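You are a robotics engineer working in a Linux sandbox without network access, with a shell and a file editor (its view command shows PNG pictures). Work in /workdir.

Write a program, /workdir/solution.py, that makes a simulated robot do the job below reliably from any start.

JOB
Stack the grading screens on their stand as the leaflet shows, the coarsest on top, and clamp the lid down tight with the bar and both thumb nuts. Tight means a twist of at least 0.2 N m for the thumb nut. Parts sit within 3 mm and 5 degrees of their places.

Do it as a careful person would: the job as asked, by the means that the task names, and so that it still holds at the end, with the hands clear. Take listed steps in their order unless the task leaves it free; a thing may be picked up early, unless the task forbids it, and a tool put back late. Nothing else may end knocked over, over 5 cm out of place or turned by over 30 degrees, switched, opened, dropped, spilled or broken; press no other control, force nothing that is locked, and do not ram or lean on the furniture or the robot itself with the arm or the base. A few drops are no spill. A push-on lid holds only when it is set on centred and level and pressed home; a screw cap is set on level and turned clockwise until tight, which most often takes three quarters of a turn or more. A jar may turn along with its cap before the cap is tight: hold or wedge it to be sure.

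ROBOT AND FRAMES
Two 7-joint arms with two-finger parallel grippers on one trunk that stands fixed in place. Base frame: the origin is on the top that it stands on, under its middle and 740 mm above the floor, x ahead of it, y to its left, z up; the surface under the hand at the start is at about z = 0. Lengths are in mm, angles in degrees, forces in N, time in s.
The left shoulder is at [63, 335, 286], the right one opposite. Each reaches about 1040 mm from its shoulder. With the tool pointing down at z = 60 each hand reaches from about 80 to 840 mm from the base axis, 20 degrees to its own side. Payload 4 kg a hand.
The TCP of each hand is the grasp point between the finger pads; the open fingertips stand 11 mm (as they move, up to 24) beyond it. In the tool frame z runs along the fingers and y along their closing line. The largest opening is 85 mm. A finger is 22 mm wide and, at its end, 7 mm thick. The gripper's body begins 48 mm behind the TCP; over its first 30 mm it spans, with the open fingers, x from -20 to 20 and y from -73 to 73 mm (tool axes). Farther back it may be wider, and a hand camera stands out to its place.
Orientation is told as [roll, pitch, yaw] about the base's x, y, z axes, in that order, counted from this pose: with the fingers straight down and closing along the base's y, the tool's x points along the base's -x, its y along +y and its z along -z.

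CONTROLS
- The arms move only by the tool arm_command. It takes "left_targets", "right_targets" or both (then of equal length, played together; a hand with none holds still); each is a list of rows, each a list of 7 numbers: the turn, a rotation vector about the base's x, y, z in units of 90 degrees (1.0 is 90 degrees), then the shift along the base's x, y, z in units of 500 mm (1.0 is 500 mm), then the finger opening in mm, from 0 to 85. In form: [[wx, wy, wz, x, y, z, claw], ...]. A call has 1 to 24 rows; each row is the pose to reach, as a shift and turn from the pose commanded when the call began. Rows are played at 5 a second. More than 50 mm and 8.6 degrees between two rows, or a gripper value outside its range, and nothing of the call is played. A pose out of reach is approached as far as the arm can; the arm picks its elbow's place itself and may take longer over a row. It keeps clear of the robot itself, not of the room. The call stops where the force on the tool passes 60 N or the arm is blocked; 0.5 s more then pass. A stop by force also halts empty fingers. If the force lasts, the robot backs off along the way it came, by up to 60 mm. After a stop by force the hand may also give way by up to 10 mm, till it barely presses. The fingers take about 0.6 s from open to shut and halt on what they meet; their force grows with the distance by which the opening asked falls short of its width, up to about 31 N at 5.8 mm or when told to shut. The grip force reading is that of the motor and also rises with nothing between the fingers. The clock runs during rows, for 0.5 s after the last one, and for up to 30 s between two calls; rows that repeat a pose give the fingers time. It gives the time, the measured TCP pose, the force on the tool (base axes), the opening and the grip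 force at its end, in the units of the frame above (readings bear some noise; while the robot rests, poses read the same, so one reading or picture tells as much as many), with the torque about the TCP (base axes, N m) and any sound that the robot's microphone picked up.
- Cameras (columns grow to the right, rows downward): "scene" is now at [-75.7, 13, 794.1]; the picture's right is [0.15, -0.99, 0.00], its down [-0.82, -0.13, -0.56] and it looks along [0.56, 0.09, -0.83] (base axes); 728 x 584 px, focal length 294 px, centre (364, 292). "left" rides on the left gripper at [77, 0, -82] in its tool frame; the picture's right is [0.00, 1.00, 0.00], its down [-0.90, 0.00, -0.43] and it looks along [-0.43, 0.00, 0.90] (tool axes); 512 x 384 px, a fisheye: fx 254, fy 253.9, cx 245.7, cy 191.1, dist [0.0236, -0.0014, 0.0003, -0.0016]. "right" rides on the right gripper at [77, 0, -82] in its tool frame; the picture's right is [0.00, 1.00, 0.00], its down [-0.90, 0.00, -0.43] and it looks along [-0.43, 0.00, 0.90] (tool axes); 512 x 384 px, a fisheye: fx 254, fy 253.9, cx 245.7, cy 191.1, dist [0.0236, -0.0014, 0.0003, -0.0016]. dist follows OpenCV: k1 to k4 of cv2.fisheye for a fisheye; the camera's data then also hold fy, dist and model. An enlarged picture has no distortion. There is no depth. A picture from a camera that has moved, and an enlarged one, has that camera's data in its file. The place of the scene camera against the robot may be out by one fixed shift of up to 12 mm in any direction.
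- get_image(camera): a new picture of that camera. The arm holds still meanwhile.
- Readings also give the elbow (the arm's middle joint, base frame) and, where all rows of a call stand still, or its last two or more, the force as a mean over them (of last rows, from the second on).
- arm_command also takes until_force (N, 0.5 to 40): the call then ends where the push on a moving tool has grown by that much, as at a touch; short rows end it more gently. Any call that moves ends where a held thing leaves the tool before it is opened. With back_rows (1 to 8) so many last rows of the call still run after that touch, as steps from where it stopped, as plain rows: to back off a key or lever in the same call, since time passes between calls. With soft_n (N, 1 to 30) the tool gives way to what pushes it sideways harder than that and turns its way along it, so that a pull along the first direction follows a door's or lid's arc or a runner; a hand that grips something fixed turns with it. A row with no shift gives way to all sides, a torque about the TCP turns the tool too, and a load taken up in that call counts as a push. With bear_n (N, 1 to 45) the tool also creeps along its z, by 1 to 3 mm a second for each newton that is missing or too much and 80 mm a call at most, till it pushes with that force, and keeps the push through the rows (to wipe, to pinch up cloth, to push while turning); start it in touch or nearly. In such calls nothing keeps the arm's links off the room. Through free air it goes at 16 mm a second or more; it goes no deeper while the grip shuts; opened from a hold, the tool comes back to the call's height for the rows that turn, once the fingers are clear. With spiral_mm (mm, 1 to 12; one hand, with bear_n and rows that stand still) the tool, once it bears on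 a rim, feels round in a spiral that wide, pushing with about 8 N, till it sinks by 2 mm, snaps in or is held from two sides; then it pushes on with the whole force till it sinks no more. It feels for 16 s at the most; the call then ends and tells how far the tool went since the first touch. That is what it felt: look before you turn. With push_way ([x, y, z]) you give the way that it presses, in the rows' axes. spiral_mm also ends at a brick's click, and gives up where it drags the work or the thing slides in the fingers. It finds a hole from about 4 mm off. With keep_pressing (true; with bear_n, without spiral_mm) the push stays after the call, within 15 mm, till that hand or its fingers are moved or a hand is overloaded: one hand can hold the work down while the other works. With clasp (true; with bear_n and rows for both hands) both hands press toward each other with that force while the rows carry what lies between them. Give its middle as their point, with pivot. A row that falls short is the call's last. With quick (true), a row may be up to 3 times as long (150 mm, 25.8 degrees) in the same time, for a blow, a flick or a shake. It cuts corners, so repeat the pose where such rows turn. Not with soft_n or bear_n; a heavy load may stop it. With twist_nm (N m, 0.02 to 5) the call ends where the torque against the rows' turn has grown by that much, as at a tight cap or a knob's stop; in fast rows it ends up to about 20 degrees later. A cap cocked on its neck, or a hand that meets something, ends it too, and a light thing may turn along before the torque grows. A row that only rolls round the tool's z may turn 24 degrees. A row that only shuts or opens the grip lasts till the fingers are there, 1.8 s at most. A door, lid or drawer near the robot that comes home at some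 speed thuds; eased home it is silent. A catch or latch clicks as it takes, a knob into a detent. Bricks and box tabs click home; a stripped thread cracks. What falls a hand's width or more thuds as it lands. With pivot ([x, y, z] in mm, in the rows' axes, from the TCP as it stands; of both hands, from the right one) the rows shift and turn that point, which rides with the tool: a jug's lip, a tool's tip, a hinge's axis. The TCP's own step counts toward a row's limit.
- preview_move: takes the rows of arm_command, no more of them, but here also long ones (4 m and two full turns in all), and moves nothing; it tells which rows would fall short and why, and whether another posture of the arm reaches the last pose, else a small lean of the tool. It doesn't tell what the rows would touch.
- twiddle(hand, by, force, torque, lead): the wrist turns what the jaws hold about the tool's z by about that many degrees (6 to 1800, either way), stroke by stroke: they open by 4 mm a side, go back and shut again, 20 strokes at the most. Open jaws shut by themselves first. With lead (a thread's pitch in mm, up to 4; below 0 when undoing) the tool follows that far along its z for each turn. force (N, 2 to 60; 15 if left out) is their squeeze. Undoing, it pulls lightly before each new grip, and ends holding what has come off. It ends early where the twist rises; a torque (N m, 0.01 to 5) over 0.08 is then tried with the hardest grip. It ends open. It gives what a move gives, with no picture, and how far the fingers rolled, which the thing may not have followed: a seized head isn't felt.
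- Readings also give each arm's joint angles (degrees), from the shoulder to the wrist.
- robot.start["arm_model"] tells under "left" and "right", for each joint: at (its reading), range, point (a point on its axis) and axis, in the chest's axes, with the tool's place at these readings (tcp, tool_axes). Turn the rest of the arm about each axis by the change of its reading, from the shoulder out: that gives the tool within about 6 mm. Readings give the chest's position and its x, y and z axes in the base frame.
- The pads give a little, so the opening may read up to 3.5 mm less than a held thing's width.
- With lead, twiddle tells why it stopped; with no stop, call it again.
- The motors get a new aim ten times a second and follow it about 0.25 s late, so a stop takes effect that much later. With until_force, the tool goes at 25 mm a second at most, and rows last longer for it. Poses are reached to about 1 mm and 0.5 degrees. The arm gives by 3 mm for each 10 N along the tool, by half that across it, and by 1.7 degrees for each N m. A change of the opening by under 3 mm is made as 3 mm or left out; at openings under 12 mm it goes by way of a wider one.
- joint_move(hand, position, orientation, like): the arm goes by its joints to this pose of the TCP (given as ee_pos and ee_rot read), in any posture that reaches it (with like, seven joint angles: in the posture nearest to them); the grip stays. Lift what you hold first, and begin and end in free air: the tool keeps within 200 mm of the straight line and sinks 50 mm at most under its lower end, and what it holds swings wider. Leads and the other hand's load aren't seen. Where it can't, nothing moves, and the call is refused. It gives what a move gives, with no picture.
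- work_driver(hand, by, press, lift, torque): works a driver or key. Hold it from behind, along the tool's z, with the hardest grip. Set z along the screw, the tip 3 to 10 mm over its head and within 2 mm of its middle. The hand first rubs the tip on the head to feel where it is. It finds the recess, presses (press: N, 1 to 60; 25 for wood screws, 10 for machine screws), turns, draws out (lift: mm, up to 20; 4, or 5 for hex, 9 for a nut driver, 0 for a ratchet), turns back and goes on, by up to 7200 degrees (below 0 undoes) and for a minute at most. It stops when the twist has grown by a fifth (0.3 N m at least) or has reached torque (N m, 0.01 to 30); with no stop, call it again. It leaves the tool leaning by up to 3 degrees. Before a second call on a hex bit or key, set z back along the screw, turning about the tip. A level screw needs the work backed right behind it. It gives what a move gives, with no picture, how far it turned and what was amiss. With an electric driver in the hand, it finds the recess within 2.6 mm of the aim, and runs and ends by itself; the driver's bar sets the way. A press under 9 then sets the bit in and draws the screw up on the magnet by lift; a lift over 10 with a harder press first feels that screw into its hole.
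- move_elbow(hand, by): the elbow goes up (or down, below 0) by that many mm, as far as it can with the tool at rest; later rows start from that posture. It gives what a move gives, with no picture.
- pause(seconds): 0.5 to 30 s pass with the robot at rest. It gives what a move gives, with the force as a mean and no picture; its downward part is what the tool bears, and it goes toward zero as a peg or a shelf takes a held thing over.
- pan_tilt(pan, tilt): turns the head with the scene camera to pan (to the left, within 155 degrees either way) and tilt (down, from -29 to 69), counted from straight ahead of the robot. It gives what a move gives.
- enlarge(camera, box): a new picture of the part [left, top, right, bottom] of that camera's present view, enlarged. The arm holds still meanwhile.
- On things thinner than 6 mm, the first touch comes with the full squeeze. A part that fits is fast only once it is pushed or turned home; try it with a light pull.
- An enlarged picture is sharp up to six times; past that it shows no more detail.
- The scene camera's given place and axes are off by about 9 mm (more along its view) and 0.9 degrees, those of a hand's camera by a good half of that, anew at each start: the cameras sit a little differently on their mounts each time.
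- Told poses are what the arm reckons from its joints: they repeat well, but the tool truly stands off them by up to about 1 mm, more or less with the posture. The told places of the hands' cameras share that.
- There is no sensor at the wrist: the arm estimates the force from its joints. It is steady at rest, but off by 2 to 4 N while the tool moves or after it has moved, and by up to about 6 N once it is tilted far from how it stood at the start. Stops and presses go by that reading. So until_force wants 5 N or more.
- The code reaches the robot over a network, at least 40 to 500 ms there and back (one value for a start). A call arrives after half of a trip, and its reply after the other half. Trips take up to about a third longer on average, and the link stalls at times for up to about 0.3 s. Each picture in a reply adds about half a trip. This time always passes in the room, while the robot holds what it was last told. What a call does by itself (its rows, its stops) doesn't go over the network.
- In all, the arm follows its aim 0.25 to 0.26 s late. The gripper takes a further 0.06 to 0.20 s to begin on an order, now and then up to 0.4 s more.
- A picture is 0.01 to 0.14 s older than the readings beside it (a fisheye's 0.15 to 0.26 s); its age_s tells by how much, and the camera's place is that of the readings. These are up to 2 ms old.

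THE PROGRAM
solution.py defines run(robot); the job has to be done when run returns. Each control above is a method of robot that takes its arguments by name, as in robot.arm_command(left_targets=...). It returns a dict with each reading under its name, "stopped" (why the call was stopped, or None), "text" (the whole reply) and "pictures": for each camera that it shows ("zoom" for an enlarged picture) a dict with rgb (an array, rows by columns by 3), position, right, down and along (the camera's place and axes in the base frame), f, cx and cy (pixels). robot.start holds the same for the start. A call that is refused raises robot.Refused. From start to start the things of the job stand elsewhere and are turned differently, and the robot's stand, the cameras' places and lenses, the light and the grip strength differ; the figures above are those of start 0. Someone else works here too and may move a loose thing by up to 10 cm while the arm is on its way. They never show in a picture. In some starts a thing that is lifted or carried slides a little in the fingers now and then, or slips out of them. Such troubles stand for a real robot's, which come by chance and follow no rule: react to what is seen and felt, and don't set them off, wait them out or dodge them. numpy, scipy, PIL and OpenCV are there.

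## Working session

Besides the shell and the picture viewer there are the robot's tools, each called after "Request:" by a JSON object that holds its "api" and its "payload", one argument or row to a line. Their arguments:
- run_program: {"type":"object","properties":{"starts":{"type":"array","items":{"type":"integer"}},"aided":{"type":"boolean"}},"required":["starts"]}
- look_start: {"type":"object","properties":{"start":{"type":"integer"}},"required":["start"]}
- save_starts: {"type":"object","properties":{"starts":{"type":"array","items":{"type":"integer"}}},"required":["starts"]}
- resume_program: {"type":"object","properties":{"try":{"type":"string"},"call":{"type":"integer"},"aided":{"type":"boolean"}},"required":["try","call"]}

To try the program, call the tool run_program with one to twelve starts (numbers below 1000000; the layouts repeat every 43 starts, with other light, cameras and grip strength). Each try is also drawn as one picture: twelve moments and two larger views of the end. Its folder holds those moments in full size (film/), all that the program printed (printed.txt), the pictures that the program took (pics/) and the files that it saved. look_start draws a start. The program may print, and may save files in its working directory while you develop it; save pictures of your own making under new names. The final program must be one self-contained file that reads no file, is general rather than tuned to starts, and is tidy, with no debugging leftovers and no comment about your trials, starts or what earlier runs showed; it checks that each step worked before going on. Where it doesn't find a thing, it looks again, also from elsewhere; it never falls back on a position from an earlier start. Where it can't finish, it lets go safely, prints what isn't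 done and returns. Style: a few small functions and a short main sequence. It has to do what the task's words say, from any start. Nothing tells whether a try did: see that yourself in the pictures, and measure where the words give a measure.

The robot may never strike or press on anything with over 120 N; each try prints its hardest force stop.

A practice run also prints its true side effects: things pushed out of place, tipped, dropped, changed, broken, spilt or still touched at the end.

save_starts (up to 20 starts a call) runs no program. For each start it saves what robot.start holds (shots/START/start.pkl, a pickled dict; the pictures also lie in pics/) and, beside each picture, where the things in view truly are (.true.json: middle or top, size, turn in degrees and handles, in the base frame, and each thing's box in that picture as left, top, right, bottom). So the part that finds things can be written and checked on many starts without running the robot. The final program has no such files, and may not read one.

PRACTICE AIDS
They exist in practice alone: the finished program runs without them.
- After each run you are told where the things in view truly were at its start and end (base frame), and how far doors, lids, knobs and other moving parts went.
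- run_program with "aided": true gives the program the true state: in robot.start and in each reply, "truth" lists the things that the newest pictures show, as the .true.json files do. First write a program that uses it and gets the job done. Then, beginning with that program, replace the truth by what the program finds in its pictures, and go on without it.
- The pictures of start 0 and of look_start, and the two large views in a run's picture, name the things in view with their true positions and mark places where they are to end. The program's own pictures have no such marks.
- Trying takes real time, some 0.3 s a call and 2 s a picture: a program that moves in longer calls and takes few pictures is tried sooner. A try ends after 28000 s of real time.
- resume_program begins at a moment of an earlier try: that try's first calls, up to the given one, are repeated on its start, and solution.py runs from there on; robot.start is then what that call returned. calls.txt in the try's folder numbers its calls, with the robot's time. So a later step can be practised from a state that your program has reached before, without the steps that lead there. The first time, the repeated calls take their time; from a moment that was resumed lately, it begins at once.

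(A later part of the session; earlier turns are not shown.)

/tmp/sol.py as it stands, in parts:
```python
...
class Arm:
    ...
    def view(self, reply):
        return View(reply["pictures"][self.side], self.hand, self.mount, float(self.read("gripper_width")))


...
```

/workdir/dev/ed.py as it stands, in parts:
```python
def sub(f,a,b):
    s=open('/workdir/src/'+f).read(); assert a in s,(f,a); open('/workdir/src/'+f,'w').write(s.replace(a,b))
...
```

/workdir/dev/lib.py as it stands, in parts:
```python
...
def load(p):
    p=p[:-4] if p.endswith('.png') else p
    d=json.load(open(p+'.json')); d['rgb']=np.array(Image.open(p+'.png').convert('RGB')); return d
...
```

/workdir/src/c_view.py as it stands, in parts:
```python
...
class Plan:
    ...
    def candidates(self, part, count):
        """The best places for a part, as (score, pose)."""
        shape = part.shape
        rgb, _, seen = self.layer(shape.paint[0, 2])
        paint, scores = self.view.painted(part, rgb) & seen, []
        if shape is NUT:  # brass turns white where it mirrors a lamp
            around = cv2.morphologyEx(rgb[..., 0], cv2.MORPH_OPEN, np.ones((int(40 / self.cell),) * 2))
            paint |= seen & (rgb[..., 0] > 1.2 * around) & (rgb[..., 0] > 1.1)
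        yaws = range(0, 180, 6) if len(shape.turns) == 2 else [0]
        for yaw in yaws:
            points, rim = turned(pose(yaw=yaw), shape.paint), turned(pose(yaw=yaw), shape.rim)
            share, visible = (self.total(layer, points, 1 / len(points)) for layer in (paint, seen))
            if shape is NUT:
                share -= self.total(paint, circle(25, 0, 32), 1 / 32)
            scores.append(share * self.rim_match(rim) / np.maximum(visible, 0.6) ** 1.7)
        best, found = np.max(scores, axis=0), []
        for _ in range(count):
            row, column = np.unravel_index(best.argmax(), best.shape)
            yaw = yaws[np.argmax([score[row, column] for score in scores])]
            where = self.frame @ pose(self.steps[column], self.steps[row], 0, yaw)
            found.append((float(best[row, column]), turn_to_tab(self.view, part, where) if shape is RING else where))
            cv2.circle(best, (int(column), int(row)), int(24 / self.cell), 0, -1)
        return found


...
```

```bash
cd /workdir; cat src/f_bench.py src/g_motion.py
```

```text
# ---------------------------------------------------------------- what lies where

class Thing:
    """A loose part as last seen."""

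    def __init__(self, name, where, score=0.0, shape=None):
        self.name, self.pose, self.score, self.shape = name, where, score, shape or PARTS[name].shape
        self.top = np.array([0.0, 0.0, 1.0])  # the way that its proper top faces, as far as is known

    @property
    def on_bench(self):
        return self.pose[2, 3] < PLATE - 4

    @property
    def bulk(self):
        return blocks(self.pose, self.shape.bulk)


class Bench:
    """The stand, the room round it, the parts that are on the stand and the loose ones."""

    def __init__(self, views, shoulders):
        ahead = place(pose(380, -100), mesh(240, 12))
        self.views = [view.balance(ahead) for view in views]
        self.robot = [(-10, 0, 0, 15, 0, 48, 900)] + [(x, y, 0, 0, 0, 54, 345) for x, y, _ in shoulders]
        self.things, self.mounted, self.felt = [], [], []
        found = [Plan(view, pose(400, -130), 450, 3).candidates(PARTS["stand"], 1)[0] for view in views]
        score, self.stand = max(found, key=lambda hit: hit[0])
        if score < 0.5:
            raise Mishap("the stand is not in sight")
        behind, before = np.array_split(self.warmth(330), 2, axis=1)
        if np.nanmean(before) > np.nanmean(behind):
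            self.stand = self.stand @ pose(yaw=180)
        self.lost = self.stand  # where a thing was last missed
        for view in views:
            self.measure_room()
            self.note(view, self.stand, 600, 3)

    def refine(self, view):
        """Correct the stand's place from a view of it from above."""
        score, stand = Plan(view, self.stand, 170, 2).candidates(PARTS["stand"], 1)[0]
        if score > 0.5:
            self.stand = fit_pose(view, PLATE_EDGE, alike(stand, STAND, heading(self.stand))[0], (2, 2, 0, 3, 0, 0))[0]
        self.measure_room()

    def learn(self, views):
        """Take in the room and the loose things from further views."""
        self.views += views
        self.measure_room()
        for view in views:
            self.note(view, self.stand, 540, 3)
        self.things = list(filter(self.could_lie, self.things))
        log("room", [int(v) for v in self.limits], [(t.name, t.pose[:2, 3].round().tolist(), round(t.score, 2)) for t in self.things])

    def warmth(self, half):
        """How much warmer than the bench all is round the stand, in cells of 5 mm: walls and leaflet are."""
        steps = np.arange(-half, half + 1, 5)
        points = place(self.stand, np.dstack([*np.meshgrid(steps, steps), np.zeros((len(steps),) * 2)]))
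        total, count = 0, 0
        for view in self.views:
            rgb = view.colours(view.project(points)) + 0.02
            warmth = np.log(rgb[..., 0] / rgb[..., 2])
            plain = cv2.erode(np.uint8((np.abs(warmth) < 0.35) & (rgb[..., 1] > 0.3)), np.ones((3, 3)))
            weight = view.sees(points) * plain * (1 if view.hand is not None else 0.3)
            total, count = total + weight * np.clip(warmth, 0, 0.08), count + weight
        count = count * (distances(points, self.robot + self.loose()) > 14)
        return np.where(count > 0, total / np.maximum(count, 1e-6), np.nan)

    def measure_room(self):
        """Find the wall behind the stand, the wall beside it and the leaflet that leans in their corner."""
        warmth, steps = self.warmth(650), np.arange(-650, 651, 5)

        def border(rows, band, start, end):
            """Where, going from start to end, the bench gives way to something warmer."""
            profile = np.ma.median(np.ma.masked_invalid(rows[within(steps, *band)]), axis=0)
            window = np.linspace(0.3, 1, 20)
            rise = np.convolve(profile.filled(0.04), np.r_[window, 0, -window[::-1]], "same") * np.sign(end - start)
            return steps[np.where((steps - start) * (steps - end) <= 0, rise, -1).argmax()]

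        back, side = border(warmth, (-330, -60), -250, -550), border(warmth.T, (-130, 230), 300, 600)
        foot = border(warmth, (side - 380, side - 80), -100, back + 60)
        self.limits = back, side, foot
        leaflet = [(foot - setback - 300, side, 300, 455, 0, top) for setback, top in ((0, 95), (60, 185), (120, 275))]
        walls = [(back - 500, 0, 500, 2000, 0, 2000), (0, side + 500, 2000, 500, 0, 2000)]
        next_workplace = [(-600, -1100, 750, 500, 0, 275)]
        self.room = self.robot + blocks(self.stand, walls + leaflet + next_workplace)

    def stack(self, steps):
        return [block for name, seat in steps for block in blocks(self.stand @ seat, PARTS[name].shape.bulk)]

    def loose(self, but=None):
        return [block for thing in self.things if thing is not but for block in thing.bulk] + self.felt

    def fixed(self):
        return self.room + blocks(self.stand, STAND.bulk) + self.stack(self.mounted)

    def balance(self, view):
        back, side, foot = self.limits
        points = mesh(500, 15)
        inside = (points[:, 0] < 330) & (points[:, 0] > np.where(points[:, 1] < -30, back, foot)) & (points[:, 1] < side)
        return view.balance(place(self.stand, points[inside & (norm(points, axis=1) > 110)]))

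    def note(self, view, around, half, cell):
        """Take in the loose things that a view shows in a square; gives those that it showed."""
        posts = [(x, y, rounding + half_y + half / 25, top) for x, y, _, half_x, half_y, rounding, top
                 in blocks(self.stand, STAND.bulk[1:]) + self.stack(self.mounted) if half_x < 50]
        plan, shown = Plan(view, pose(*around[:2, 3]), half, cell, posts), []
        wanted = [name for name, _ in STEPS[len(self.mounted):]]
        for name in filter(wanted.count, PARTS):
            part = PARTS[name]
            shapes = [part.shape] + ([TOPPLED[name]] if name in TOPPLED and name == wanted[0] and half < 400 else [])
            hits = [Thing(name, where, score, shape) for shape in shapes
                    for score, where in plan.candidates(part._replace(shape=shape), 4) if score > 0.55]
            hits = sorted(filter(self.could_lie, hits), key=lambda hit: -hit.score)
            hits = [hit for k, hit in enumerate(hits) if all(apart(hit.pose, other.pose) > 24 for other in hits[:k])]
            shown += [self.remember(view, hit, posts) for hit in hits[:3 if name == "nut" else 1]]
        return shown

    def could_lie(self, new):
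        """Whether a part can be there at all: on the stand's part of the bench and in no surer thing."""
        order = list(PARTS)
        surer = [block for thing in self.things if order.index(thing.name) < order.index(new.name) and thing.on_bench
                 for block in thing.bulk]
        x, y, _ = place(inv(self.stand), new.pose[:3, 3])
        others = self.fixed() + surer if new.name in ("lid", "pan", "nut") else self.robot
        return x < 420 and np.hypot(x, y) < 580 and distances(new.pose[:3, 3], others) > 0.5 * new.shape.bulk[0][4]

    def remember(self, view, new, posts):
        for old in self.things:
            if old.name == new.name and (new.name != "nut" or apart(old.pose, new.pose) < 45):
                nearby = apart(old.pose, new.pose) < 45
                in_sight = view.sees(place(old.pose, old.shape.outline[:, :3]), posts).mean() > 0.9
                if (view.hand is not None or not nearby) and (new.score > old.score - 0.1 or in_sight):
                    old.pose, old.score, old.shape = new.pose, new.score, new.shape
                return old
        self.things.append(new)
        return new

    def forget(self, thing):
        self.things.remove(thing)
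        self.lost = thing.pose

    def next_of(self, name):
        """The surest loose thing of that name, or None."""
        return max([thing for thing in self.things if thing.name == name], default=None,
                   key=lambda thing: thing.score - apart(thing.pose, self.stand) / 2000)


# ---------------------------------------------------------------- choosing grips

HOVER, CRUISE, PLAY = 80, 300, 20  # rise over a grip, height for travelling, opening beyond a part's width

# take and put: the hand's poses at the part and where it is to go; seated: that is its seat on the stand
Move = namedtuple("Move", "worth arm grip take put seated", defaults=(None, False))


def ease(arm, hand, opening, obstacles, rise):
    """How well an arm can work at a pose and rise from it: up to 0, or None where it can't."""
    gap = clearance(hand_balls(hand, opening), obstacles)
    joints = [arm.solve(frame) if gap > 3 else None for frame in (hand, raised(hand, rise))]
    if any(angles is None for angles in joints):
        return None
    gap = min(gap, *(clearance(arm.link_balls(arm.forward(angles)[1]), obstacles) - 10 for angles in joints))
    margin = min(arm.margin(angles) for angles in joints)
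    across = max(-hand[1, 3] * np.sign(arm.shoulder[1]), 0)
    return None if gap < 3 else 1.5 * min(gap - 15, 0) + 0.8 * min(margin - 10, 0) - across / 100


def best_hand(arm, frames, hold, obstacles, rise, cost=0.0):
    """The best of the hand's poses for a grip on a part at any of these poses, as (worth, pose), or None."""
    best = None
    for order, frame in enumerate(frames):
        worth = ease(arm, frame @ hold.frame, hold.width + PLAY, obstacles, rise)
        if worth is not None and (best is None or worth - cost * order > best[0] + 1):
            best = worth - cost * order, frame @ hold.frame
        if best and best[0] >= -cost * order - 1:
            break
    return best


def alike(frame, shape, yaw):
    """The poses in which a part looks the same, those nearest to a heading first."""
    return sorted(frame @ pose(yaw=shape.turns), key=lambda option: abs((heading(option) - yaw + 180) % 360 - 180))


def takes(arms, thing, obstacles, exact=False):
    """The ways to take a thing, the best first."""
    moves = [Move(best[0] - hold.cost - 5 * (arm.stand is None), arm, hold, best[1])
             for arm in arms for hold in grips(thing.shape) if not exact or (hold.exact and arm.stand is not None)
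             for best in [best_hand(arm, alike(thing.pose, thing.shape, heading(arm.aim)), hold, obstacles, HOVER)] if best]
    return sorted(moves, key=lambda move: -move.worth)


def plan_mount(bench, arms, thing, seat, obstacles):
    """The best way to take a part and set it on its seat, or None."""
    at_seat, best = bench.room + blocks(bench.stand, STAND.bulk[1:]), None
    for move in takes(arms, thing, obstacles, exact=True):
        if best and best.worth >= move.worth:
            break
        seats = alike(move.arm.stand @ seat, thing.shape, heading(bench.stand))
        put = best_hand(move.arm, seats, move.grip, at_seat, STUD_TOP + 35 - seat[2, 3], 0.2)
        if put and (best is None or move.worth + put[0] > best.worth):
            best = move._replace(worth=move.worth + put[0], put=put[1], seated=True)
    return best


def plan_shift(bench, arms, thing, seat):
    """The best way to shift a part to a free spot from which it can be set on its seat, or None.

    A nut that lies upside down is stood on its rim there.
    """
    now = bench.fixed() + bench.loose(thing)
    later, size, upend = now + bench.stack(STEPS), sum(thing.shape.bulk[0][3:5]), thing.top[2] < -0.5
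    spots = [pose(*place(bench.stand, (x, y, 0))[:2]) for x, y, _ in mesh(360, 40)
             if 150 < np.hypot(x, y) < 400 and x < 270 and y > -290]
    spots = [spot for spot in spots if distances(spot[:3, 3], later) > size + 30 + 40 * upend]
    spots.sort(key=lambda spot: apart(spot, thing.pose) + apart(spot, bench.stand))
    for move in [move for move in takes(arms, thing, now) if not upend or abs(move.take[2, 0]) > 0.45][:8]:
        turn = pose(z=14.5, pitch=80 * np.sign(move.take[2, 0])) @ pose(z=-7) if upend else np.eye(4)
        for where in (spot @ pose(yaw=yaw) for spot in spots for yaw in range(0, 360, 30)):
            if clearance(part_balls(where, thing.shape), later) < 30:
                continue
            put = best_hand(move.arm, [where @ turn], move.grip, now, HOVER)
            onward = put and put[0] > -6 and plan_mount(bench, arms, Thing(thing.name, where), seat, later)
            if onward and onward.worth > -12:
                return move._replace(put=put[1])
    return None


def plan_move(bench, arms, thing, seat, shift):
    """How to handle a thing next: to its seat where that goes well and no shift is asked for."""
    obstacles = bench.loose(thing) + (bench.fixed() if thing.on_bench else bench.room + blocks(bench.stand, STAND.bulk))
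    if thing.shape is not PARTS[thing.name].shape:
        move = next(iter(takes(arms, thing, obstacles)), None)
    else:
        move = None if shift or thing.top[2] < -0.5 else plan_mount(bench, arms, thing, seat, obstacles)
        if move is None or (move.worth < -18 and thing.on_bench):
            other = plan_shift(bench, arms, thing, seat)
            move = other if other and (move is None or other.worth > move.worth + 8) else move
    if move is None:
        bench.forget(thing)
        bench.felt = []
        raise Mishap(f"no hand can take the {thing.name}")
    return move


def in_the_way(bench, arms):
    """A part to shift first, with its seat: it lies where the next one goes, or the stack would hem it in."""
    def worth(thing, steps):
        return max([move.worth for move in takes(arms, thing, bench.fixed() + bench.stack(steps))], default=-99)

    name, seat = STEPS[len(bench.mounted)]
    hold, where = grips(PARTS[name].shape)[0], bench.stand @ seat
    needed = np.vstack([hand_balls(where @ hold.frame, hold.width + PLAY), part_balls(where, PARTS[name].shape)])
    for thing in bench.things:
        turn = [step[0] for step in STEPS].index(thing.name)
        if thing.name != name and turn > len(bench.mounted) and apart(thing.pose, bench.stand) < 200:
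            if clearance(needed, thing.bulk) < 8 or worth(thing, STEPS[:turn]) < min(-14, worth(thing, []) - 5):
                return thing, STEPS[turn][1]
    return None


# ---------------------------------------------------------------- finding ways

def sweep(arm, joints):
    """The arm's balls all along a way through these joint angles."""
    return [arm.balls(angles) for start, end in zip(joints, joints[1:])
            for angles in np.linspace(start, end, int(np.max(np.abs(end - start) / [2, 2, 3, 3, 4, 4, 8])) + 2)]


def tucked(swivel, roll):
    """Joint angles with the hand high up and near the shoulder."""
    return np.array([swivel, -3, 0, 95, 0, 88, roll], float)


def lifted(arm, joints, share=1.0):
    """Joint angles with the hand above its place, at that share of the way to the height for travelling."""
    hand = arm.forward(joints)[0]
    inward, above = (arm.shoulder - hand[:3, 3]) * [1, 1, 0], raised(hand, share * max(CRUISE - hand[2, 3], 0))
    options = (arm.solve(pose(*part * inward) @ above) for part in (0, 0.1, 0.2, -0.2))
    return next((angles for angles in options if angles is not None), tucked(joints[0], joints[6]))


def plan_way(bench, arm, goal, others=None):
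    """Joint angles to pass on the way to a goal, keeping well clear of everything, and the least gap."""
    start = arm.joints
    up, over = lifted(arm, start), lifted(arm, goal)
    x, y, _ = bench.stand[:3, 3] - arm.shoulder
    middle = arm.model["axis"][0, 2] * np.degrees(np.arctan2(y, x))
    obstacles, options = bench.fixed() + bench.loose() + [(0, 0, 0, 0, 0, 5000, 0)], []
    for vias in ([], [up], [over], [up, over], [lifted(arm, start, 0.5), up, over, lifted(arm, goal, 0.5)],
                 [up, tucked(start[0], start[6]), tucked(goal[0], goal[6]), over],
                 [up, tucked(middle, start[6]), tucked(middle, goal[6]), over]):
        swept = sweep(arm, [start, *vias, goal])
        gaps = np.array([min(clearance(balls, obstacles), np.inf if others is None else gap_between(balls, others))
                         for balls in swept])
        cost = (np.maximum(35 - gaps, 0) ** 2).sum() + 1e5 * (gaps < min(gaps[0], 4) - 1).sum() + 5 * len(gaps) + 60 * len(vias)
        options.append((cost, gaps.min() - min(gaps[0] - 8, 0), vias))
        if gaps.min() > 35:
            break
    _, gap, vias = min(options, key=lambda option: option[0])
    return [start, *vias, goal], gap


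def follow(arm, way, goal):
    """Go along a way by the joints, in pieces that stay near their straight lines."""
    for start, end in zip(way, way[1:]):
        if np.abs(end - start).max() < 2 and end is not way[-1]:
            continue
        first, middle, last = (arm.forward(angles)[0] for angles in (start, (start + end) / 2, end))
        if norm((middle - (first + last) / 2)[:3, 3]) > 120 or middle[2, 3] < min(first[2, 3], last[2, 3]) - 35:
            follow(arm, [start, (start + end) / 2], middle)
        arm.swing(goal if end is way[-1] else last, end)


def make_room(bench, idle, busy, swept):
    """Fold the idle arm away, or raise it, where it is near what the busy one sweeps."""
    if gap_between(idle.balls(idle.joints), swept) > 70:
        return

    def worth(joints):
        return min(gap_between(idle.balls(joints), swept), 150) - 0.3 * np.abs(joints - idle.joints).max()

    rests = [tucked(swivel, roll) - [0, 0, 0, 50 * high, 0, 30 * high, 0]
             for swivel in range(-120, 121, 10) for roll in (idle.joints[6], 0) for high in (0, 1)]
    for rest in sorted((rest for rest in rests if clearance(idle.balls(rest), bench.fixed()) > 35), key=worth, reverse=True):
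        way, gap = plan_way(bench, idle, rest, busy.balls(busy.joints))
        if gap > 0 and gap_between(idle.balls(rest), swept) > 20:
            return follow(idle, way, idle.forward(rest)[0])
    raise Mishap("the other arm can't make room")
```

```bash
cd /workdir; cat src/h_job.py src/z_debug.py; cat dev/expose.py dev/build.sh
```

```text
# ---------------------------------------------------------------- the job

TIGHT, FIRM = 0.22, 0.32  # N m: the twist that a nut must bear, and what it gets where the grip allows
ENTRY = {"bar": 26, "nut": 12}  # how far above its seat a part first meets the stand; 6 for the others
LOOK = 60  # how far the hand rises to look at what it has set down
THREAD = 8  # how far above its seat a nut meets its thread
ELBOW_SWING = 300  # room that the elbow takes while the hand turns a nut


class Job:
    def __init__(self, robot):
        self.robot = robot
        self.arms = [Arm(robot, "left"), Arm(robot, "right")]
        self.bench = self.survey()
        self.brought = None  # the move that took the present step's part to the stand, while it may be there

    def survey(self):
        """Make out the bench from the first pictures; where they don't show the stand, turn the head."""
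        reply, shoulders = self.robot.start, [arm.shoulder for arm in self.arms]
        hands = [arm.view(reply) for arm in self.arms]
        for pan in (0, -35, 35, -70, 70):
            try:
                return Bench([View(reply["pictures"]["scene"]), *hands], shoulders)
            except Mishap:
                self.robot.pan_tilt(pan=pan, tilt=50)
                reply, hands = self.robot.get_image(camera="scene"), [arm.look() for arm in self.arms]
        raise Mishap("the stand is not in sight")

    def travel(self, arm, goal, drop=0.0, room=0.0):
        """Bring a hand to a pose through free air, with room to go down by drop and for the elbow to swing."""
        joints = arm.solve(goal)
        if joints is None:
            raise Mishap("out of reach")
        way, gap = plan_way(self.bench, arm, joints)
        if gap < 0:
            raise Mishap("there is no clear way")
        elbow = [*(arm.shoulder + place(goal, (0, 0, 310))) / 2, room]
        swept = np.vstack([*sweep(arm, way), hand_balls(raised(goal, -drop), 85), elbow])
        make_room(self.bench, self.arms[arm is self.arms[0]], arm, swept)
        follow(arm, way, goal)

    def look(self, arm):
        return self.bench.balance(arm.look())

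    def calibrate(self, arm):
        """Look at the stand from several sides, to learn its exact place and how the hand's camera sits."""
        bench, views = self.bench, []
        for spot in (pose(71, 0, 320), pose(0, 0, 245, 90), pose(0, 0, 245, -90), pose(100, 0, 190, 0, 20),
                     pose(55, 0, 90), pose(75, 0, 110, 0, -12)):
            if ease(arm, bench.stand @ spot, 40, bench.fixed() + bench.loose(), 0) is None:
                continue
            with suppress(Mishap):
                arm.jaws(40)
                self.travel(arm, bench.stand @ spot)
                views.append(self.look(arm))
                if len(views) == 1:
                    bench.refine(views[0])
        if len(views) >= 3:
            mount, stand, support = fit_mount(views, arm.mount, bench.stand)
            log("calibrated", arm.side, len(views), show(inv(arm.mount) @ mount), show(stand), support)
            if support > 0.7:
                arm.mount, arm.stand, arm.level, bench.stand = mount, stand, stand[2, 3], flat(stand)
                bench.learn(views[2::-1])

    def find(self, name):
        """A loose thing of that name; where none is known, look for it from the head and then with the hands."""
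        bench = self.bench
        if bench.next_of(name) is None:
            view = View(self.robot.get_image(camera="scene")["pictures"]["scene"])
            bench.note(bench.balance(view), bench.stand, 600, 3)
        spots = [pose(*place(bench.stand, (x, y, 330))) for x in (-170, 30, 230) for y in (-380, -130, 130, 330)]
        for spot in sorted(spots, key=lambda spot: apart(spot, bench.lost)):
            if bench.next_of(name):
                break
            options = [(best[0] - apart(arm.aim, best[1]) / 200, arm, best[1]) for arm in self.arms for best in [best_hand(
                arm, alike(spot, NUT, heading(arm.aim)), Grip(pose(60), 40, False, 0), bench.fixed(), 0)] if best]
            if options:
                _, arm, hand = max(options, key=lambda option: option[0])
                self.travel(arm, hand)
                bench.note(self.look(arm), spot, 330, 2.5)
        if bench.next_of(name) is None:
            raise Mishap(f"no {name} is to be seen")
        return bench.next_of(name)

    def inspect(self, arm, thing):
        """Measure a thing from just above; it is forgotten where it isn't there."""
        view = self.look(arm)
        there = not thing.on_bench or thing in self.bench.note(view, thing.pose, 220, 2)
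        turn = 3 * (len(thing.shape.turns) < 3)
        guess = raised(flat(thing.pose), arm.level) if thing.on_bench else thing.pose
        where, support = fit_pose(view, thing.shape.outline, guess, (2, 2, 0, turn, 0, 0))
        if not thing.on_bench or (there and support < 0.55 and thing.name != "nut"):
            lean = 4 * (thing.name != "nut")
            tilted, better = fit_pose(view, thing.shape.outline, where, (3, 3, 4, turn, lean, lean))
            if better > support + 0.15 * thing.on_bench and tilted[2, 3] > arm.level - 1.5:
                where, support = tilted, better
        log("inspect", thing.name, there, show(where), thing.score, support, thing.shape is not PARTS[thing.name].shape and "TOPPLED")
        if not there or support < 0.4:
            self.bench.forget(thing)
            raise Mishap(f"the {thing.name} isn't where it was")
        thing.pose = where

    def approach(self, thing, seat, shift):
        """Bring a hand over a thing, until a look from there bears the plan out; gives that plan."""
        move = plan_move(self.bench, self.arms, thing, seat, shift)
        for _ in range(4):
            arm = move.arm
            log("take", thing.name, arm.side, move.seated, round(move.worth, 1), show(move.take), move.put is not None and show(move.put))
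            arm.jaws(move.grip.width + PLAY)
            self.travel(arm, raised(move.take, HOVER), HOVER)
            self.inspect(arm, thing)
            move = plan_move(self.bench, self.arms, thing, seat, shift)
            above = raised(move.take, HOVER)
            if move.arm is arm and apart(above, arm.aim) < 20 and norm(turn_between(above, arm.aim)) < 16:
                arm.claw = move.grip.width + PLAY
                arm.slide(above)
                return move
        raise Mishap(f"the {thing.name} could not be made out")

    def straddle(self, move):
        """Lower the open fingers round a thing."""
        arm = move.arm
        if arm.slide(move.take, 5, until_force=10) and (arm.hand - move.take)[2, 3] > 3:
            side = move.grip.width / 2 + PLAY / 2 + 3
            tips = place(arm.hand, [(0, y, -finger_reach(arm.claw)) for y in (-side, side)])
            self.bench.felt += [(x, y, 0, 0, 0, 3, z) for x, y, z in tips]
            raise Mishap("the fingers met something")

    def tip_over(self, thing, move):
        """Push a part that stands on its edge over: top up where that is known, else to the freer side."""
        arm, obstacles = move.arm, self.bench.fixed() + self.bench.loose(thing)
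        push = max((move.take @ pose(y=y) for y in (-34, 34)),
                   key=lambda hand: clearance(hand_balls(hand, arm.claw), obstacles) - 9 * thing.top @ hand[:3, 3])
        arm.slide(push, 4, until_force=10)
        thing.pose, thing.shape = pose(*0.6 * (push - move.take)[:3, 3]) @ thing.pose, PARTS[thing.name].shape
        arm.slide(raised(move.take, HOVER))

    def lift(self, thing, move):
        """Grip a thing and lift it."""
        arm = move.arm
        arm.jaws(0)
        width = float(arm.read("gripper_width"))
        log("gripped", width, show(inv(move.take) @ arm.hand))
        if abs(width - move.grip.width) > 3.2:
            raise Mishap(f"the fingers missed the {thing.name}")
        arm.load = Load(thing, inv(move.grip.frame), width, move.take)
        self.bench.forget(thing)
        arm.rise(HOVER, 12)

    def set_down(self, arm, put):
        """Set the held thing down."""
        thing, where = arm.load.thing, put @ arm.load.held
        self.travel(arm, raised(put, HOVER), HOVER)
        if arm.slide(raised(put, 14), 10, until_force=10):
            raise Mishap(f"something lies where the {thing.name} was to be put")
        arm.slide(raised(put, -1), 2, until_force=7)
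        arm.jaws(arm.load.width + PLAY)
        thing.pose, thing.top = where if where[2, 2] > 0.5 else flat(where), where[:3, 2] * thing.top[2]
        self.bench.things.append(thing)
        arm.rise(HOVER)

    def measure_hold(self, arm):
        """The held part's pose in the hand, as the camera shows it."""
        thing, held = arm.load[:2]
        view, shape = self.look(arm), thing.shape
        turn = 0.3 * (len(shape.turns) < 3)
        pivot = pose(*place(inv(held), (0, 0, -14)))
        spread = (0.1, 0.5, 3, 0, 0, 0) if shape is NUT else (3, 0.5, 3, turn, 2, 0.3)
        where, support = fit_pose(view, shape.outline, arm.hand @ held, spread, pivot)
        log("hold", show(inv(held) @ inv(arm.hand) @ where), support)
        if support > 0.55:
            arm.load = arm.load._replace(held=inv(arm.hand) @ where)
        return arm.load.held

    def lower(self, arm, seat, entry, rest):
        """Lower the held part until it rests that far above its seat; where it catches, aim anew and feel for the way in."""
        thing, caught = arm.load.thing, min((entry - rest) / 2, 3)
        for attempt in range(5):
            held = self.measure_hold(arm)
            arm.slide(raised(seat, entry + 4) @ inv(held), 8)
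            goal = raised(seat, rest) @ inv(held)
            arm.slide(raised(goal, -2 - rest / 2), 1.5, until_force=7)
            log("down", show(inv(seat) @ arm.hand @ held), round((arm.hand - goal)[2, 3], 1), arm.read("force"))
            if attempt and (arm.hand - goal)[2, 3] > caught:
                arm.stay(None, bear_n=8, spiral_mm=1 + attempt)
                log("spiral", show(inv(seat) @ arm.hand @ held), round((arm.hand - goal)[2, 3], 1), arm.reading["text"].splitlines()[-1])
            if rest and (arm.hand - goal)[2, 3] < -rest / 2:
                thing.top = np.array([0.0, 0.0, -1.0])
                raise Mishap("the nut meets no thread this way up")
            if (arm.hand - goal)[2, 3] <= caught:
                return
            arm.rise(10)
            self.travel(arm, raised(seat, entry + 8) @ inv(held))
        raise Mishap(f"the {thing.name} doesn't go on")

    def set_on(self, name, move):
        """Set the held part on its seat and let go; a nut gets its first turns."""
        arm, seat = move.arm, move.put @ inv(move.grip.frame)
        entry, over = ENTRY.get(name, 6), STUD_TOP + 30 - seat[2, 3]
        self.travel(arm, raised(move.put, over), over, ELBOW_SWING * (name == "nut"))
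        self.brought = move
        arm.slide(raised(seat, over) @ inv(self.measure_hold(arm)))
        if arm.slide(raised(seat, entry + 8) @ inv(arm.load.held), 8, until_force=10):
            raise Mishap(f"the {name} met something on its way down")
        self.lower(arm, seat, entry, THREAD * (name == "nut"))
        if name == "nut":
            arm.twist(900, TIGHT)
        else:
            arm.jaws(move.grip.width + PLAY)
        arm.rise(LOOK)

    def check(self, name, move):
        """Look at a part on the stand; gives its height over its seat. Where it sits wrong, it counts as loose again."""
        arm, seat, shape = move.arm, move.put @ inv(move.grip.frame), PARTS[name].shape
        self.travel(arm, raised(move.put, LOOK), LOOK, ELBOW_SWING * (name == "nut"))
        view, play = self.look(arm), THREAD * (name == "nut")
        spread = (0.1, 0.1, 4, 0, 0, 0) if play else (2, 2, 3, 2 * (len(shape.turns) < 3), 2, 2)
        where, support = fit_pose(view, shape.outline, raised(seat, play / 2), spread)
        there, height = support > (0.5 if shows_colour(view, PARTS[name], where) else 0.8), (where - seat)[2, 3]
        log("check", name, there, show(inv(seat) @ where), support)
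        if there and apart(where, seat) < 2.5 and -3.5 < height < play + 2 and norm(turn_between(where, seat)) < 3.5:
            return height
        self.brought = None
        if there:
            self.bench.things.append(Thing(name, where))
        raise Mishap(f"the {name} doesn't sit on the stand")

    def tighten(self, move):
        """Turn a nut down, with the hand centred anew for each run, until it has borne the twist and is seen low."""
        arm, borne = move.arm, False
        for _ in range(7):
            height = self.check("nut", move)
            done = borne and height < 1.5
            arm.slide(raised(move.put, np.clip(height, 0.5, THREAD)), 6, until_force=10)
            borne = arm.twist(90, FIRM) if done else arm.twist(900, TIGHT)
            arm.rise(LOOK)
            if done:
                return
        print("Not done: a nut is on its stud but doesn't get tight.")

    def recover(self, mishap):
        """After a mishap: put back what is held, note where what slipped may lie, and lift the hands."""
        for arm in self.arms:
            if arm.load and not isinstance(mishap, Slip):
                try:
                    arm.rise(HOVER if arm.aim[2, 3] < HOVER + 40 else 30)
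                    self.set_down(arm, arm.load.take)
                    self.brought = None
                except Mishap as further:
                    mishap = further
            if arm.load and not self.brought:
                self.bench.things.append(Thing(arm.load.thing.name, flat(arm.hand @ arm.load.held)))
            arm.jaws(arm.claw or (arm.load.width if arm.load else arm.read("gripper_width")) + PLAY)
            if arm.aim[2, 3] < 100:
                arm.rise(110 - arm.aim[2, 3])

    def handle(self, thing, seat, shift):
        """Do the next thing that brings a part nearer to its seat."""
        move = self.approach(thing, seat, shift)
        self.straddle(move)
        if move.put is None:
            return self.tip_over(thing, move)
        self.lift(thing, move)
        return self.set_on(thing.name, move) if move.seated else self.set_down(move.arm, move.put)

    def advance(self, name, seat):
        """Do the next thing for a step of the leaflet; gives whether its part is then seen in place."""
        if not self.brought:
            first = in_the_way(self.bench, self.arms)
            self.handle(*first or (self.find(name), seat), shift=bool(first))
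        if self.brought and name == "nut":
            self.tighten(self.brought)
        elif self.brought:
            self.check(name, self.brought)
        return bool(self.brought)

    def mount(self, name, seat):
        """Do one step of the leaflet, trying again after a mishap."""
        trouble = Mishap(f"the {name} could not be brought to the stand")
        for _ in range(16):
            try:
                if self.advance(name, seat):
                    self.bench.mounted.append((name, seat))
                    self.bench.felt, self.brought = [], None
                    return
            except Mishap as mishap:
                log(f"MISHAP {name}: {mishap}")
                trouble = mishap
                self.recover(mishap)
        raise trouble


def run(robot):
    job = None
    try:
        job = Job(robot)
        for arm in job.arms * 2:
            if arm.stand is None:
                job.calibrate(arm)
        for name, seat in STEPS:
            job.mount(name, seat)
    except Mishap as mishap:
        left = [name for name, _ in STEPS[len(job.bench.mounted) if job else 0:]]
        print(f"Not done: {', '.join(left)}, because {mishap}.")
    for arm in job.arms if job else []:
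        arm.rise(max(CRUISE - arm.aim[2, 3], 0))


np.set_printoptions(suppress=True, precision=2, linewidth=200)
CLOCK = {"t": 0, "n": 0}


def show(frame):
    r = Rotation.from_matrix(frame[:3, :3]).as_euler("xyz", degrees=True)[::-1]
    return "(" + " ".join(f"{v:.1f}" for v in frame[:3, 3]) + " | " + " ".join(f"{v:.1f}" for v in r) + ")"


def log(*words):
    LINES.append(" ".join([f"[{CLOCK['n']} t{CLOCK['t']:.0f}]", *(f"{w:.2f}" if isinstance(w, float) else str(w) for w in words)]))
    if "MISHAP" in LINES[-1] or LOUD:
        print(LINES[-1], flush=True)


LINES, STATES, LOUD = [], {}, False


class Spy:
    def __init__(self, robot):
        self.robot, self.start, self.Refused, self.record = robot, robot.start, robot.Refused, []

    def __getattr__(self, name):
        def call(**kw):
            reply = getattr(self.robot, name)(**kw)
            CLOCK["n"] += 1
            CLOCK["t"] = reply.get("time", CLOCK["t"])
            self.record.append((CLOCK["n"], name, {k: v for k, v in kw.items() if not k.endswith("targets")},
                                {k: v for k, v in reply.items() if k != "pictures"}))
            if reply.get("stopped") and "as much as was asked" not in reply["stopped"] and name != "twiddle":
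                log("  STOP", name, reply["stopped"])
            if reply.get("heard"):
                log("  HEARD", reply["heard"])
            return reply
        return call


real_run, real_mount = run, Job.mount


def snap_mount(job, name, seat):
    b = job.bench
    STATES[len(b.mounted)] = dict(call=CLOCK["n"], arms=[dict(mount=a.mount, stand=a.stand, aim=a.aim, claw=a.claw) for a in job.arms],
                                  bench=dict(robot=b.robot, stand=b.stand, limits=b.limits, room=b.room, lost=b.lost),
                                  things=[(t.name, t.pose, t.score) for t in b.things])
    log("STEP", len(b.mounted), name)
    real_mount(job, name, seat)


Job.mount = snap_mount


RESUME = None


def resumed(robot):
    import pickle
    folder = "/workdir/runs/" + RESUME[0]
    state, now = pickle.load(open(folder + "/states.pkl", "rb"))[RESUME[1]], robot.start
    robot.start = pickle.load(open(folder + "/start.pkl", "rb"))
    job = Job.__new__(Job)
    job.robot, job.arms, job.brought = robot, [Arm(robot, "left"), Arm(robot, "right")], None
    for arm, kept in zip(job.arms, state["arms"]):
        arm.reading = now
        arm.__dict__.update(kept)
        if len(RESUME) > 2:
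            arm.aim, arm.claw = arm.hand, round(float(arm.read("gripper_width")))
    job.bench = bench = Bench.__new__(Bench)
    bench.__dict__.update(state["bench"], mounted=STEPS[:RESUME[1]], felt=[], things=[Thing(*t) for t in state["things"]])
    if len(RESUME) > 2:
        bench.things = []
    return job


def experiment(job):
    for name, seat in STEPS[len(job.bench.mounted):]:
        job.mount(name, seat)


def run(robot):
    import pickle, traceback
    spy = Spy(robot)
    try:
        experiment(resumed(spy)) if RESUME else real_run(spy)
    except Exception:
        print(traceback.format_exc()[-1500:])
    finally:
        open("log.txt", "w").write("\n".join(LINES) + "\n")
        pickle.dump({**robot.start}, open("start.pkl", "wb"))
        pickle.dump(spy.record, open("record.pkl", "wb"))
        pickle.dump(STATES, open("states.pkl", "wb"))
import sys; sys.path.insert(0,'/workdir/dev')
from rec import *
from multiprocessing import Pool
m=module()
def one(run):
    R,S,V=views(m,run); out=[]; b=m.Bench.__new__(m.Bench); b.__dict__.update(S[0]['bench'])
    for n,l in loglines(run):
        if l.startswith('STEP'): step=int(l.split()[1])
        if l.startswith(('inspect','check')) and (' True (' in l or 'check' in l) and 'TOPPLED' not in l:
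            kind=l.split()[0]; name=l.split(' True' if ' True (' in l else ' False')[0].split(' ',1)[1]; e=V[n]; pic=load(e['path'])
            p=list(map(float,l.split('(')[1].split(')')[0].replace('|','').split()))
            w=m.pose(*p) if kind=='inspect' else S[0]['arms'][e['side']=='right']['stand']@m.STEPS[step][1]@m.pose(*p[:3])
            v=m.View(pic,e['hand'],e['mount'],e['opening']); raw=v.rgb.copy(); b.balance(v); level=float(np.median(raw[...,1]/np.maximum(v.rgb[...,1],1e-6)))
            res=[]
            for target in (level,90,230,255):
                v=b.balance(m.View({**pic,'rgb':np.clip(pic['rgb']*(target/level),0,255).round()},e['hand'],e['mount'],e['opening']))
                if kind=='inspect':
                    sc,ww=m.Plan(v,m.pose(*w[:2,3]),110,2).candidates(m.PARTS[name],1)[0]
                    res.append(sc*(m.apart(ww,w)<8)*(name in('lid','nut') or abs((m.heading(ww)-m.heading(w)+90)%180-90)<10))
                else:
                    pts=m.place(w,m.PARTS[name].shape.paint[:,:3]); s=v.sees(pts); res.append(v.painted(m.PARTS[name],v.colours(v.project(pts[None])))[0][s].mean())
            out.append((kind,name,run,n,level,res))
    return out
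if __name__=='__main__':
    runs=[os.path.basename(d) for p in sys.argv[1:] for d in glob.glob(f'/workdir/runs/{p}_*')]
    with Pool(os.cpu_count()) as P: out=sum(P.map(one,runs),[])
    print('levels',np.percentile([o[4] for o in out],[0,5,50,95,100]).round())
    pickle.dump(out,open('/tmp/expose.pkl','wb'))
    for kind in('inspect','check'):
        for name in m.PARTS:
            A=np.array([o[5] for o in out if o[:2]==(kind,name)])
            if len(A): print(kind,name,len(A),'min',A.min(0).round(2),'p10',np.percentile(A,10,axis=0).round(2),'fail',(A<0.55).sum(0))
#!/bin/bash
# build.sh [extra file]
cd /workdir; cat src/*.py $1 > solution.py; python -c "import solution"
```

```bash
cd /workdir; cp -r src /tmp/src_v4; cat dev/ed.py dev/rec.py; ls runs | sed 's/_start.*//' | sort | uniq -c | tail -8; OMP_NUM_THREADS=1 python dev/expose.py 023 024
```

```text
def sub(f,a,b):
    s=open('/workdir/src/'+f).read(); assert a in s,(f,a); open('/workdir/src/'+f,'w').write(s.replace(a,b))
def between(f,a,b,new):
    s=open('/workdir/src/'+f).read(); i=s.index(a); j=s.index(b,i) if b else len(s); open('/workdir/src/'+f,'w').write(s[:i]+new+s[j:])
from lib import *
import re
def views(m,run):
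    """call no -> (side, View, reply-before, truth) for each hand picture of a run"""
    d=f'/workdir/runs/{run}'
    R=pickle.load(open(d+'/record.pkl','rb')); S=pickle.load(open(d+'/states.pkl','rb'))
    pics=[p for p in sorted(glob.glob(d+'/pics/*.png')) if not os.path.basename(p).startswith('000')]
    mounts=dict(zip(('left','right'),[a['mount'] for a in S[0]['arms']]))
    out={}; k=0; last=None
    for n,name,kw,r in R:
        if name=='get_image':
            side=kw['camera']
            if side!='scene':
                hand=m.pose(*last[side+'_ee_pos'],*last[side+'_ee_rot'][::-1])
                out[n]=dict(side=side,path=pics[k],hand=hand,mount=mounts[side],opening=last[side+'_gripper_width'],truth=r.get('truth') or last.get('truth'))
            k+=1
        else: last=r
    return R,S,out
def getview(m,S,e):
    v=m.View(load(e['path']),e['hand'],e['mount'],e['opening'])
    b=m.Bench.__new__(m.Bench); b.__dict__.update(S[0]['bench'])
    return b.balance(v)
def loglines(run):
    for l in open(f'/workdir/runs/{run}/log.txt'):
        g=re.match(r'\[(\d+) t\d+\] (.*)',l)
        if g: yield int(g[1]),g[2]
      1 017
     12 018
      1 019
      1 020
      1 021
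      1 022
     12 023
     12 024
levels [ 93. 119. 155. 190. 223.]
inspect blue screen 27 min [0.55 0.55 0.55 0.55] p10 [0.84 0.84 0.84 0.75] fail [1 1 1 1]
inspect green screen 29 min [0.75 0.75 0.74 0.69] p10 [0.8  0.8  0.77 0.73] fail [0 0 0 0]
inspect yellow screen 31 min [0.86 0.66 0.74 0.69] p10 [0.88 0.86 0.78 0.72] fail [0 0 0 0]
inspect red screen 29 min [0.84 0.84 0.69 0.71] p10 [0.87 0.87 0.83 0.81] fail [0 0 0 0]
inspect bar 35 min [0.73 0.73 0.52 0.42] p10 [0.8  0.81 0.65 0.62] fail [0 0 1 2]
inspect lid 26 min [0.75 0.75 0.74 0.71] p10 [0.81 0.81 0.8  0.76] fail [0 0 0 0]
inspect pan 27 min [0.8  0.8  0.74 0.65] p10 [0.82 0.82 0.8  0.77] fail [0 0 0 0]
inspect nut 68 min [0.73 0.73 0.23 0.18] p10 [0.89 0.89 0.63 0.47] fail [ 0  0  4 10]
check blue screen 24 min [1.   1.   1.   0.82] p10 [1.   1.   1.   0.92] fail [0 0 0 0]
check green screen 24 min [1.   1.   1.   0.86] p10 [1.  1.  1.  0.9] fail [0 0 0 0]
check yellow screen 24 min [0.96 0.46 0.9  0.85] p10 [1.   1.   0.93 0.89] fail [0 1 0 0]
check red screen 23 min [1.   1.   1.   0.95] p10 [1.   1.   1.   0.98] fail [0 0 0 0]
check bar 23 min [0.97 0.96 0.96 0.9 ] p10 [0.97 0.97 0.97 0.96] fail [0 0 0 0]
check lid 23 min [1. 1. 1. 1.] p10 [1. 1. 1. 1.] fail [0 0 0 0]
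check pan 24 min [0.93 0.93 0.93 0.9 ] p10 [0.98 0.98 0.98 0.93] fail [0 0 0 0]
check nut 140 min [1. 1. 1. 1.] p10 [1. 1. 1. 1.] fail [0 0 0 0]
```

```bash
cd /workdir; python - <<'E'
import sys; sys.path.insert(0,'dev')
from ed import *
sub('c_view.py','''            paint |= seen & (rgb[..., 0] > 1.2 * around) & (rgb[..., 0] > 1.1)
''','''            burnt = (rgb[..., 0] > self.view.full) & (rgb[..., 0] > 1.06 * around)
            paint |= seen & (burnt | (rgb[..., 0] > np.maximum(1.2 * around, 1.1)))
''')
E
OMP_NUM_THREADS=1 python dev/expose.py 023 024 | grep -E "nut|bar"; python - <<'E'
import pickle
out=pickle.load(open('/tmp/expose.pkl','rb'))
for o in out:
    if o[0]=='inspect' and min(o[5][:3])<0.66: print(o[:4],round(o[4]),[round(x,2) for x in o[5]])
E
```

```text
inspect bar 35 min [0.73 0.73 0.52 0.42] p10 [0.8  0.81 0.65 0.62] fail [0 0 1 2]
inspect nut 68 min [0.73 0.73 0.53 0.37] p10 [0.89 0.89 0.75 0.69] fail [0 0 1 1]
check bar 23 min [0.97 0.96 0.96 0.9 ] p10 [0.97 0.97 0.97 0.96] fail [0 0 0 0]
check nut 140 min [1. 1. 1. 1.] p10 [1. 1. 1. 1.] fail [0 0 0 0]
('inspect', 'bar', '023_start0', 192) 145 [np.float64(0.89), np.float64(0.89), np.float64(0.56), np.float64(0.56)]
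('inspect', 'nut', '023_start49', 218) 125 [np.float64(0.95), np.float64(0.95), np.float64(0.65), np.float64(0.6)]
('inspect', 'bar', '023_start17', 221) 139 [np.float64(0.85), np.float64(0.85), np.float64(0.62), np.float64(0.42)]
('inspect', 'blue screen', '023_start18', 63) 144 [np.float64(0.55), np.float64(0.55), np.float64(0.55), np.float64(0.55)]
('inspect', 'bar', '024_start52', 194) 150 [np.float64(0.73), np.float64(0.73), np.float64(0.63), np.float64(0.62)]
('inspect', 'yellow screen', '024_start56', 145) 195 [np.float64(0.95), np.float64(0.66), np.float64(0.88), np.float64(0.72)]
('inspect', 'nut', '024_start44', 274) 142 [np.float64(0.95), np.float64(0.95), np.float64(0.53), np.float64(0.37)]
('inspect', 'blue screen', '024_start53', 67) 157 [np.float64(0.81), np.float64(0.81), np.float64(0.6), np.float64(0.55)]
('inspect', 'bar', '024_start57', 197) 118 [np.float64(0.87), np.float64(0.87), np.float64(0.52), np.float64(0.44)]
```

```bash
cd /workdir; grep -h "inspect" runs/0{1[4-9],2}*/log.txt | grep " False (" | awk '{print}' | sed 's/(.*)//' | head -50; grep -h "^\[63 " runs/023_start18/log.txt; echo; grep -h "inspect" runs/02[34]*/log.txt | grep " True (" | awk '{print $3, $(NF-1)}' | sort -k2 -n | head -20; awk 'length>120 {print FILENAME": "FNR": "length}' src/[a-h]*.py
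```

```text
[323 t925] inspect nut False  0.72 0.49 False
[330 t936] inspect nut False  0.59 0.51 False
[337 t947] inspect nut False  0.61 0.64 False
[344 t958] inspect nut False  0.61 0.63 False
[360 t984] inspect nut False  0.58 0.40 False
[371 t1001] inspect nut False  0.73 0.55 False
[382 t1018] inspect nut False  0.69 0.49 False
[393 t1035] inspect nut False  0.74 0.49 False
[404 t1052] inspect nut False  0.74 0.58 False
[411 t1063] inspect nut False  0.56 0.51 False
[422 t1080] inspect nut False  0.76 0.59 False
[433 t1098] inspect nut False  0.79 0.61 False
[366 t1009] inspect nut False  0.71 0.52 False
[406 t1096] inspect nut False  0.74 0.45 False
[271 t699] inspect nut False  0.72 0.12 False
[77 t171] inspect blue screen False  0.91 0.16 False
[63 t175] inspect blue screen True (292.9 -397.2 0.0 | -19.4 0.0 0.0) 0.88 0.62 False

inspect 0.45
inspect 0.55
inspect 0.58
inspect 0.60
inspect 0.60
inspect 0.62
inspect 0.62
inspect 0.65
inspect 0.67
inspect 0.68
inspect 0.74
inspect 0.74
inspect 0.74
inspect 0.74
inspect 0.75
inspect 0.76
inspect 0.77
inspect 0.78
inspect 0.78
inspect 0.78
src/b_parts.py: 27: 124
src/b_parts.py: 80: 122
src/c_view.py: 163: 122
src/d_fit.py: 54: 121
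src/e_arm.py: 35: 126
src/f_bench.py: 54: 134
src/f_bench.py: 101: 121
src/g_motion.py: 43: 124
src/g_motion.py: 150: 128
src/g_motion.py: 179: 125
src/h_job.py: 76: 123
src/h_job.py: 98: 134
src/h_job.py: 109: 138
src/h_job.py: 177: 125
src/h_job.py: 187: 137
src/h_job.py: 214: 121
```

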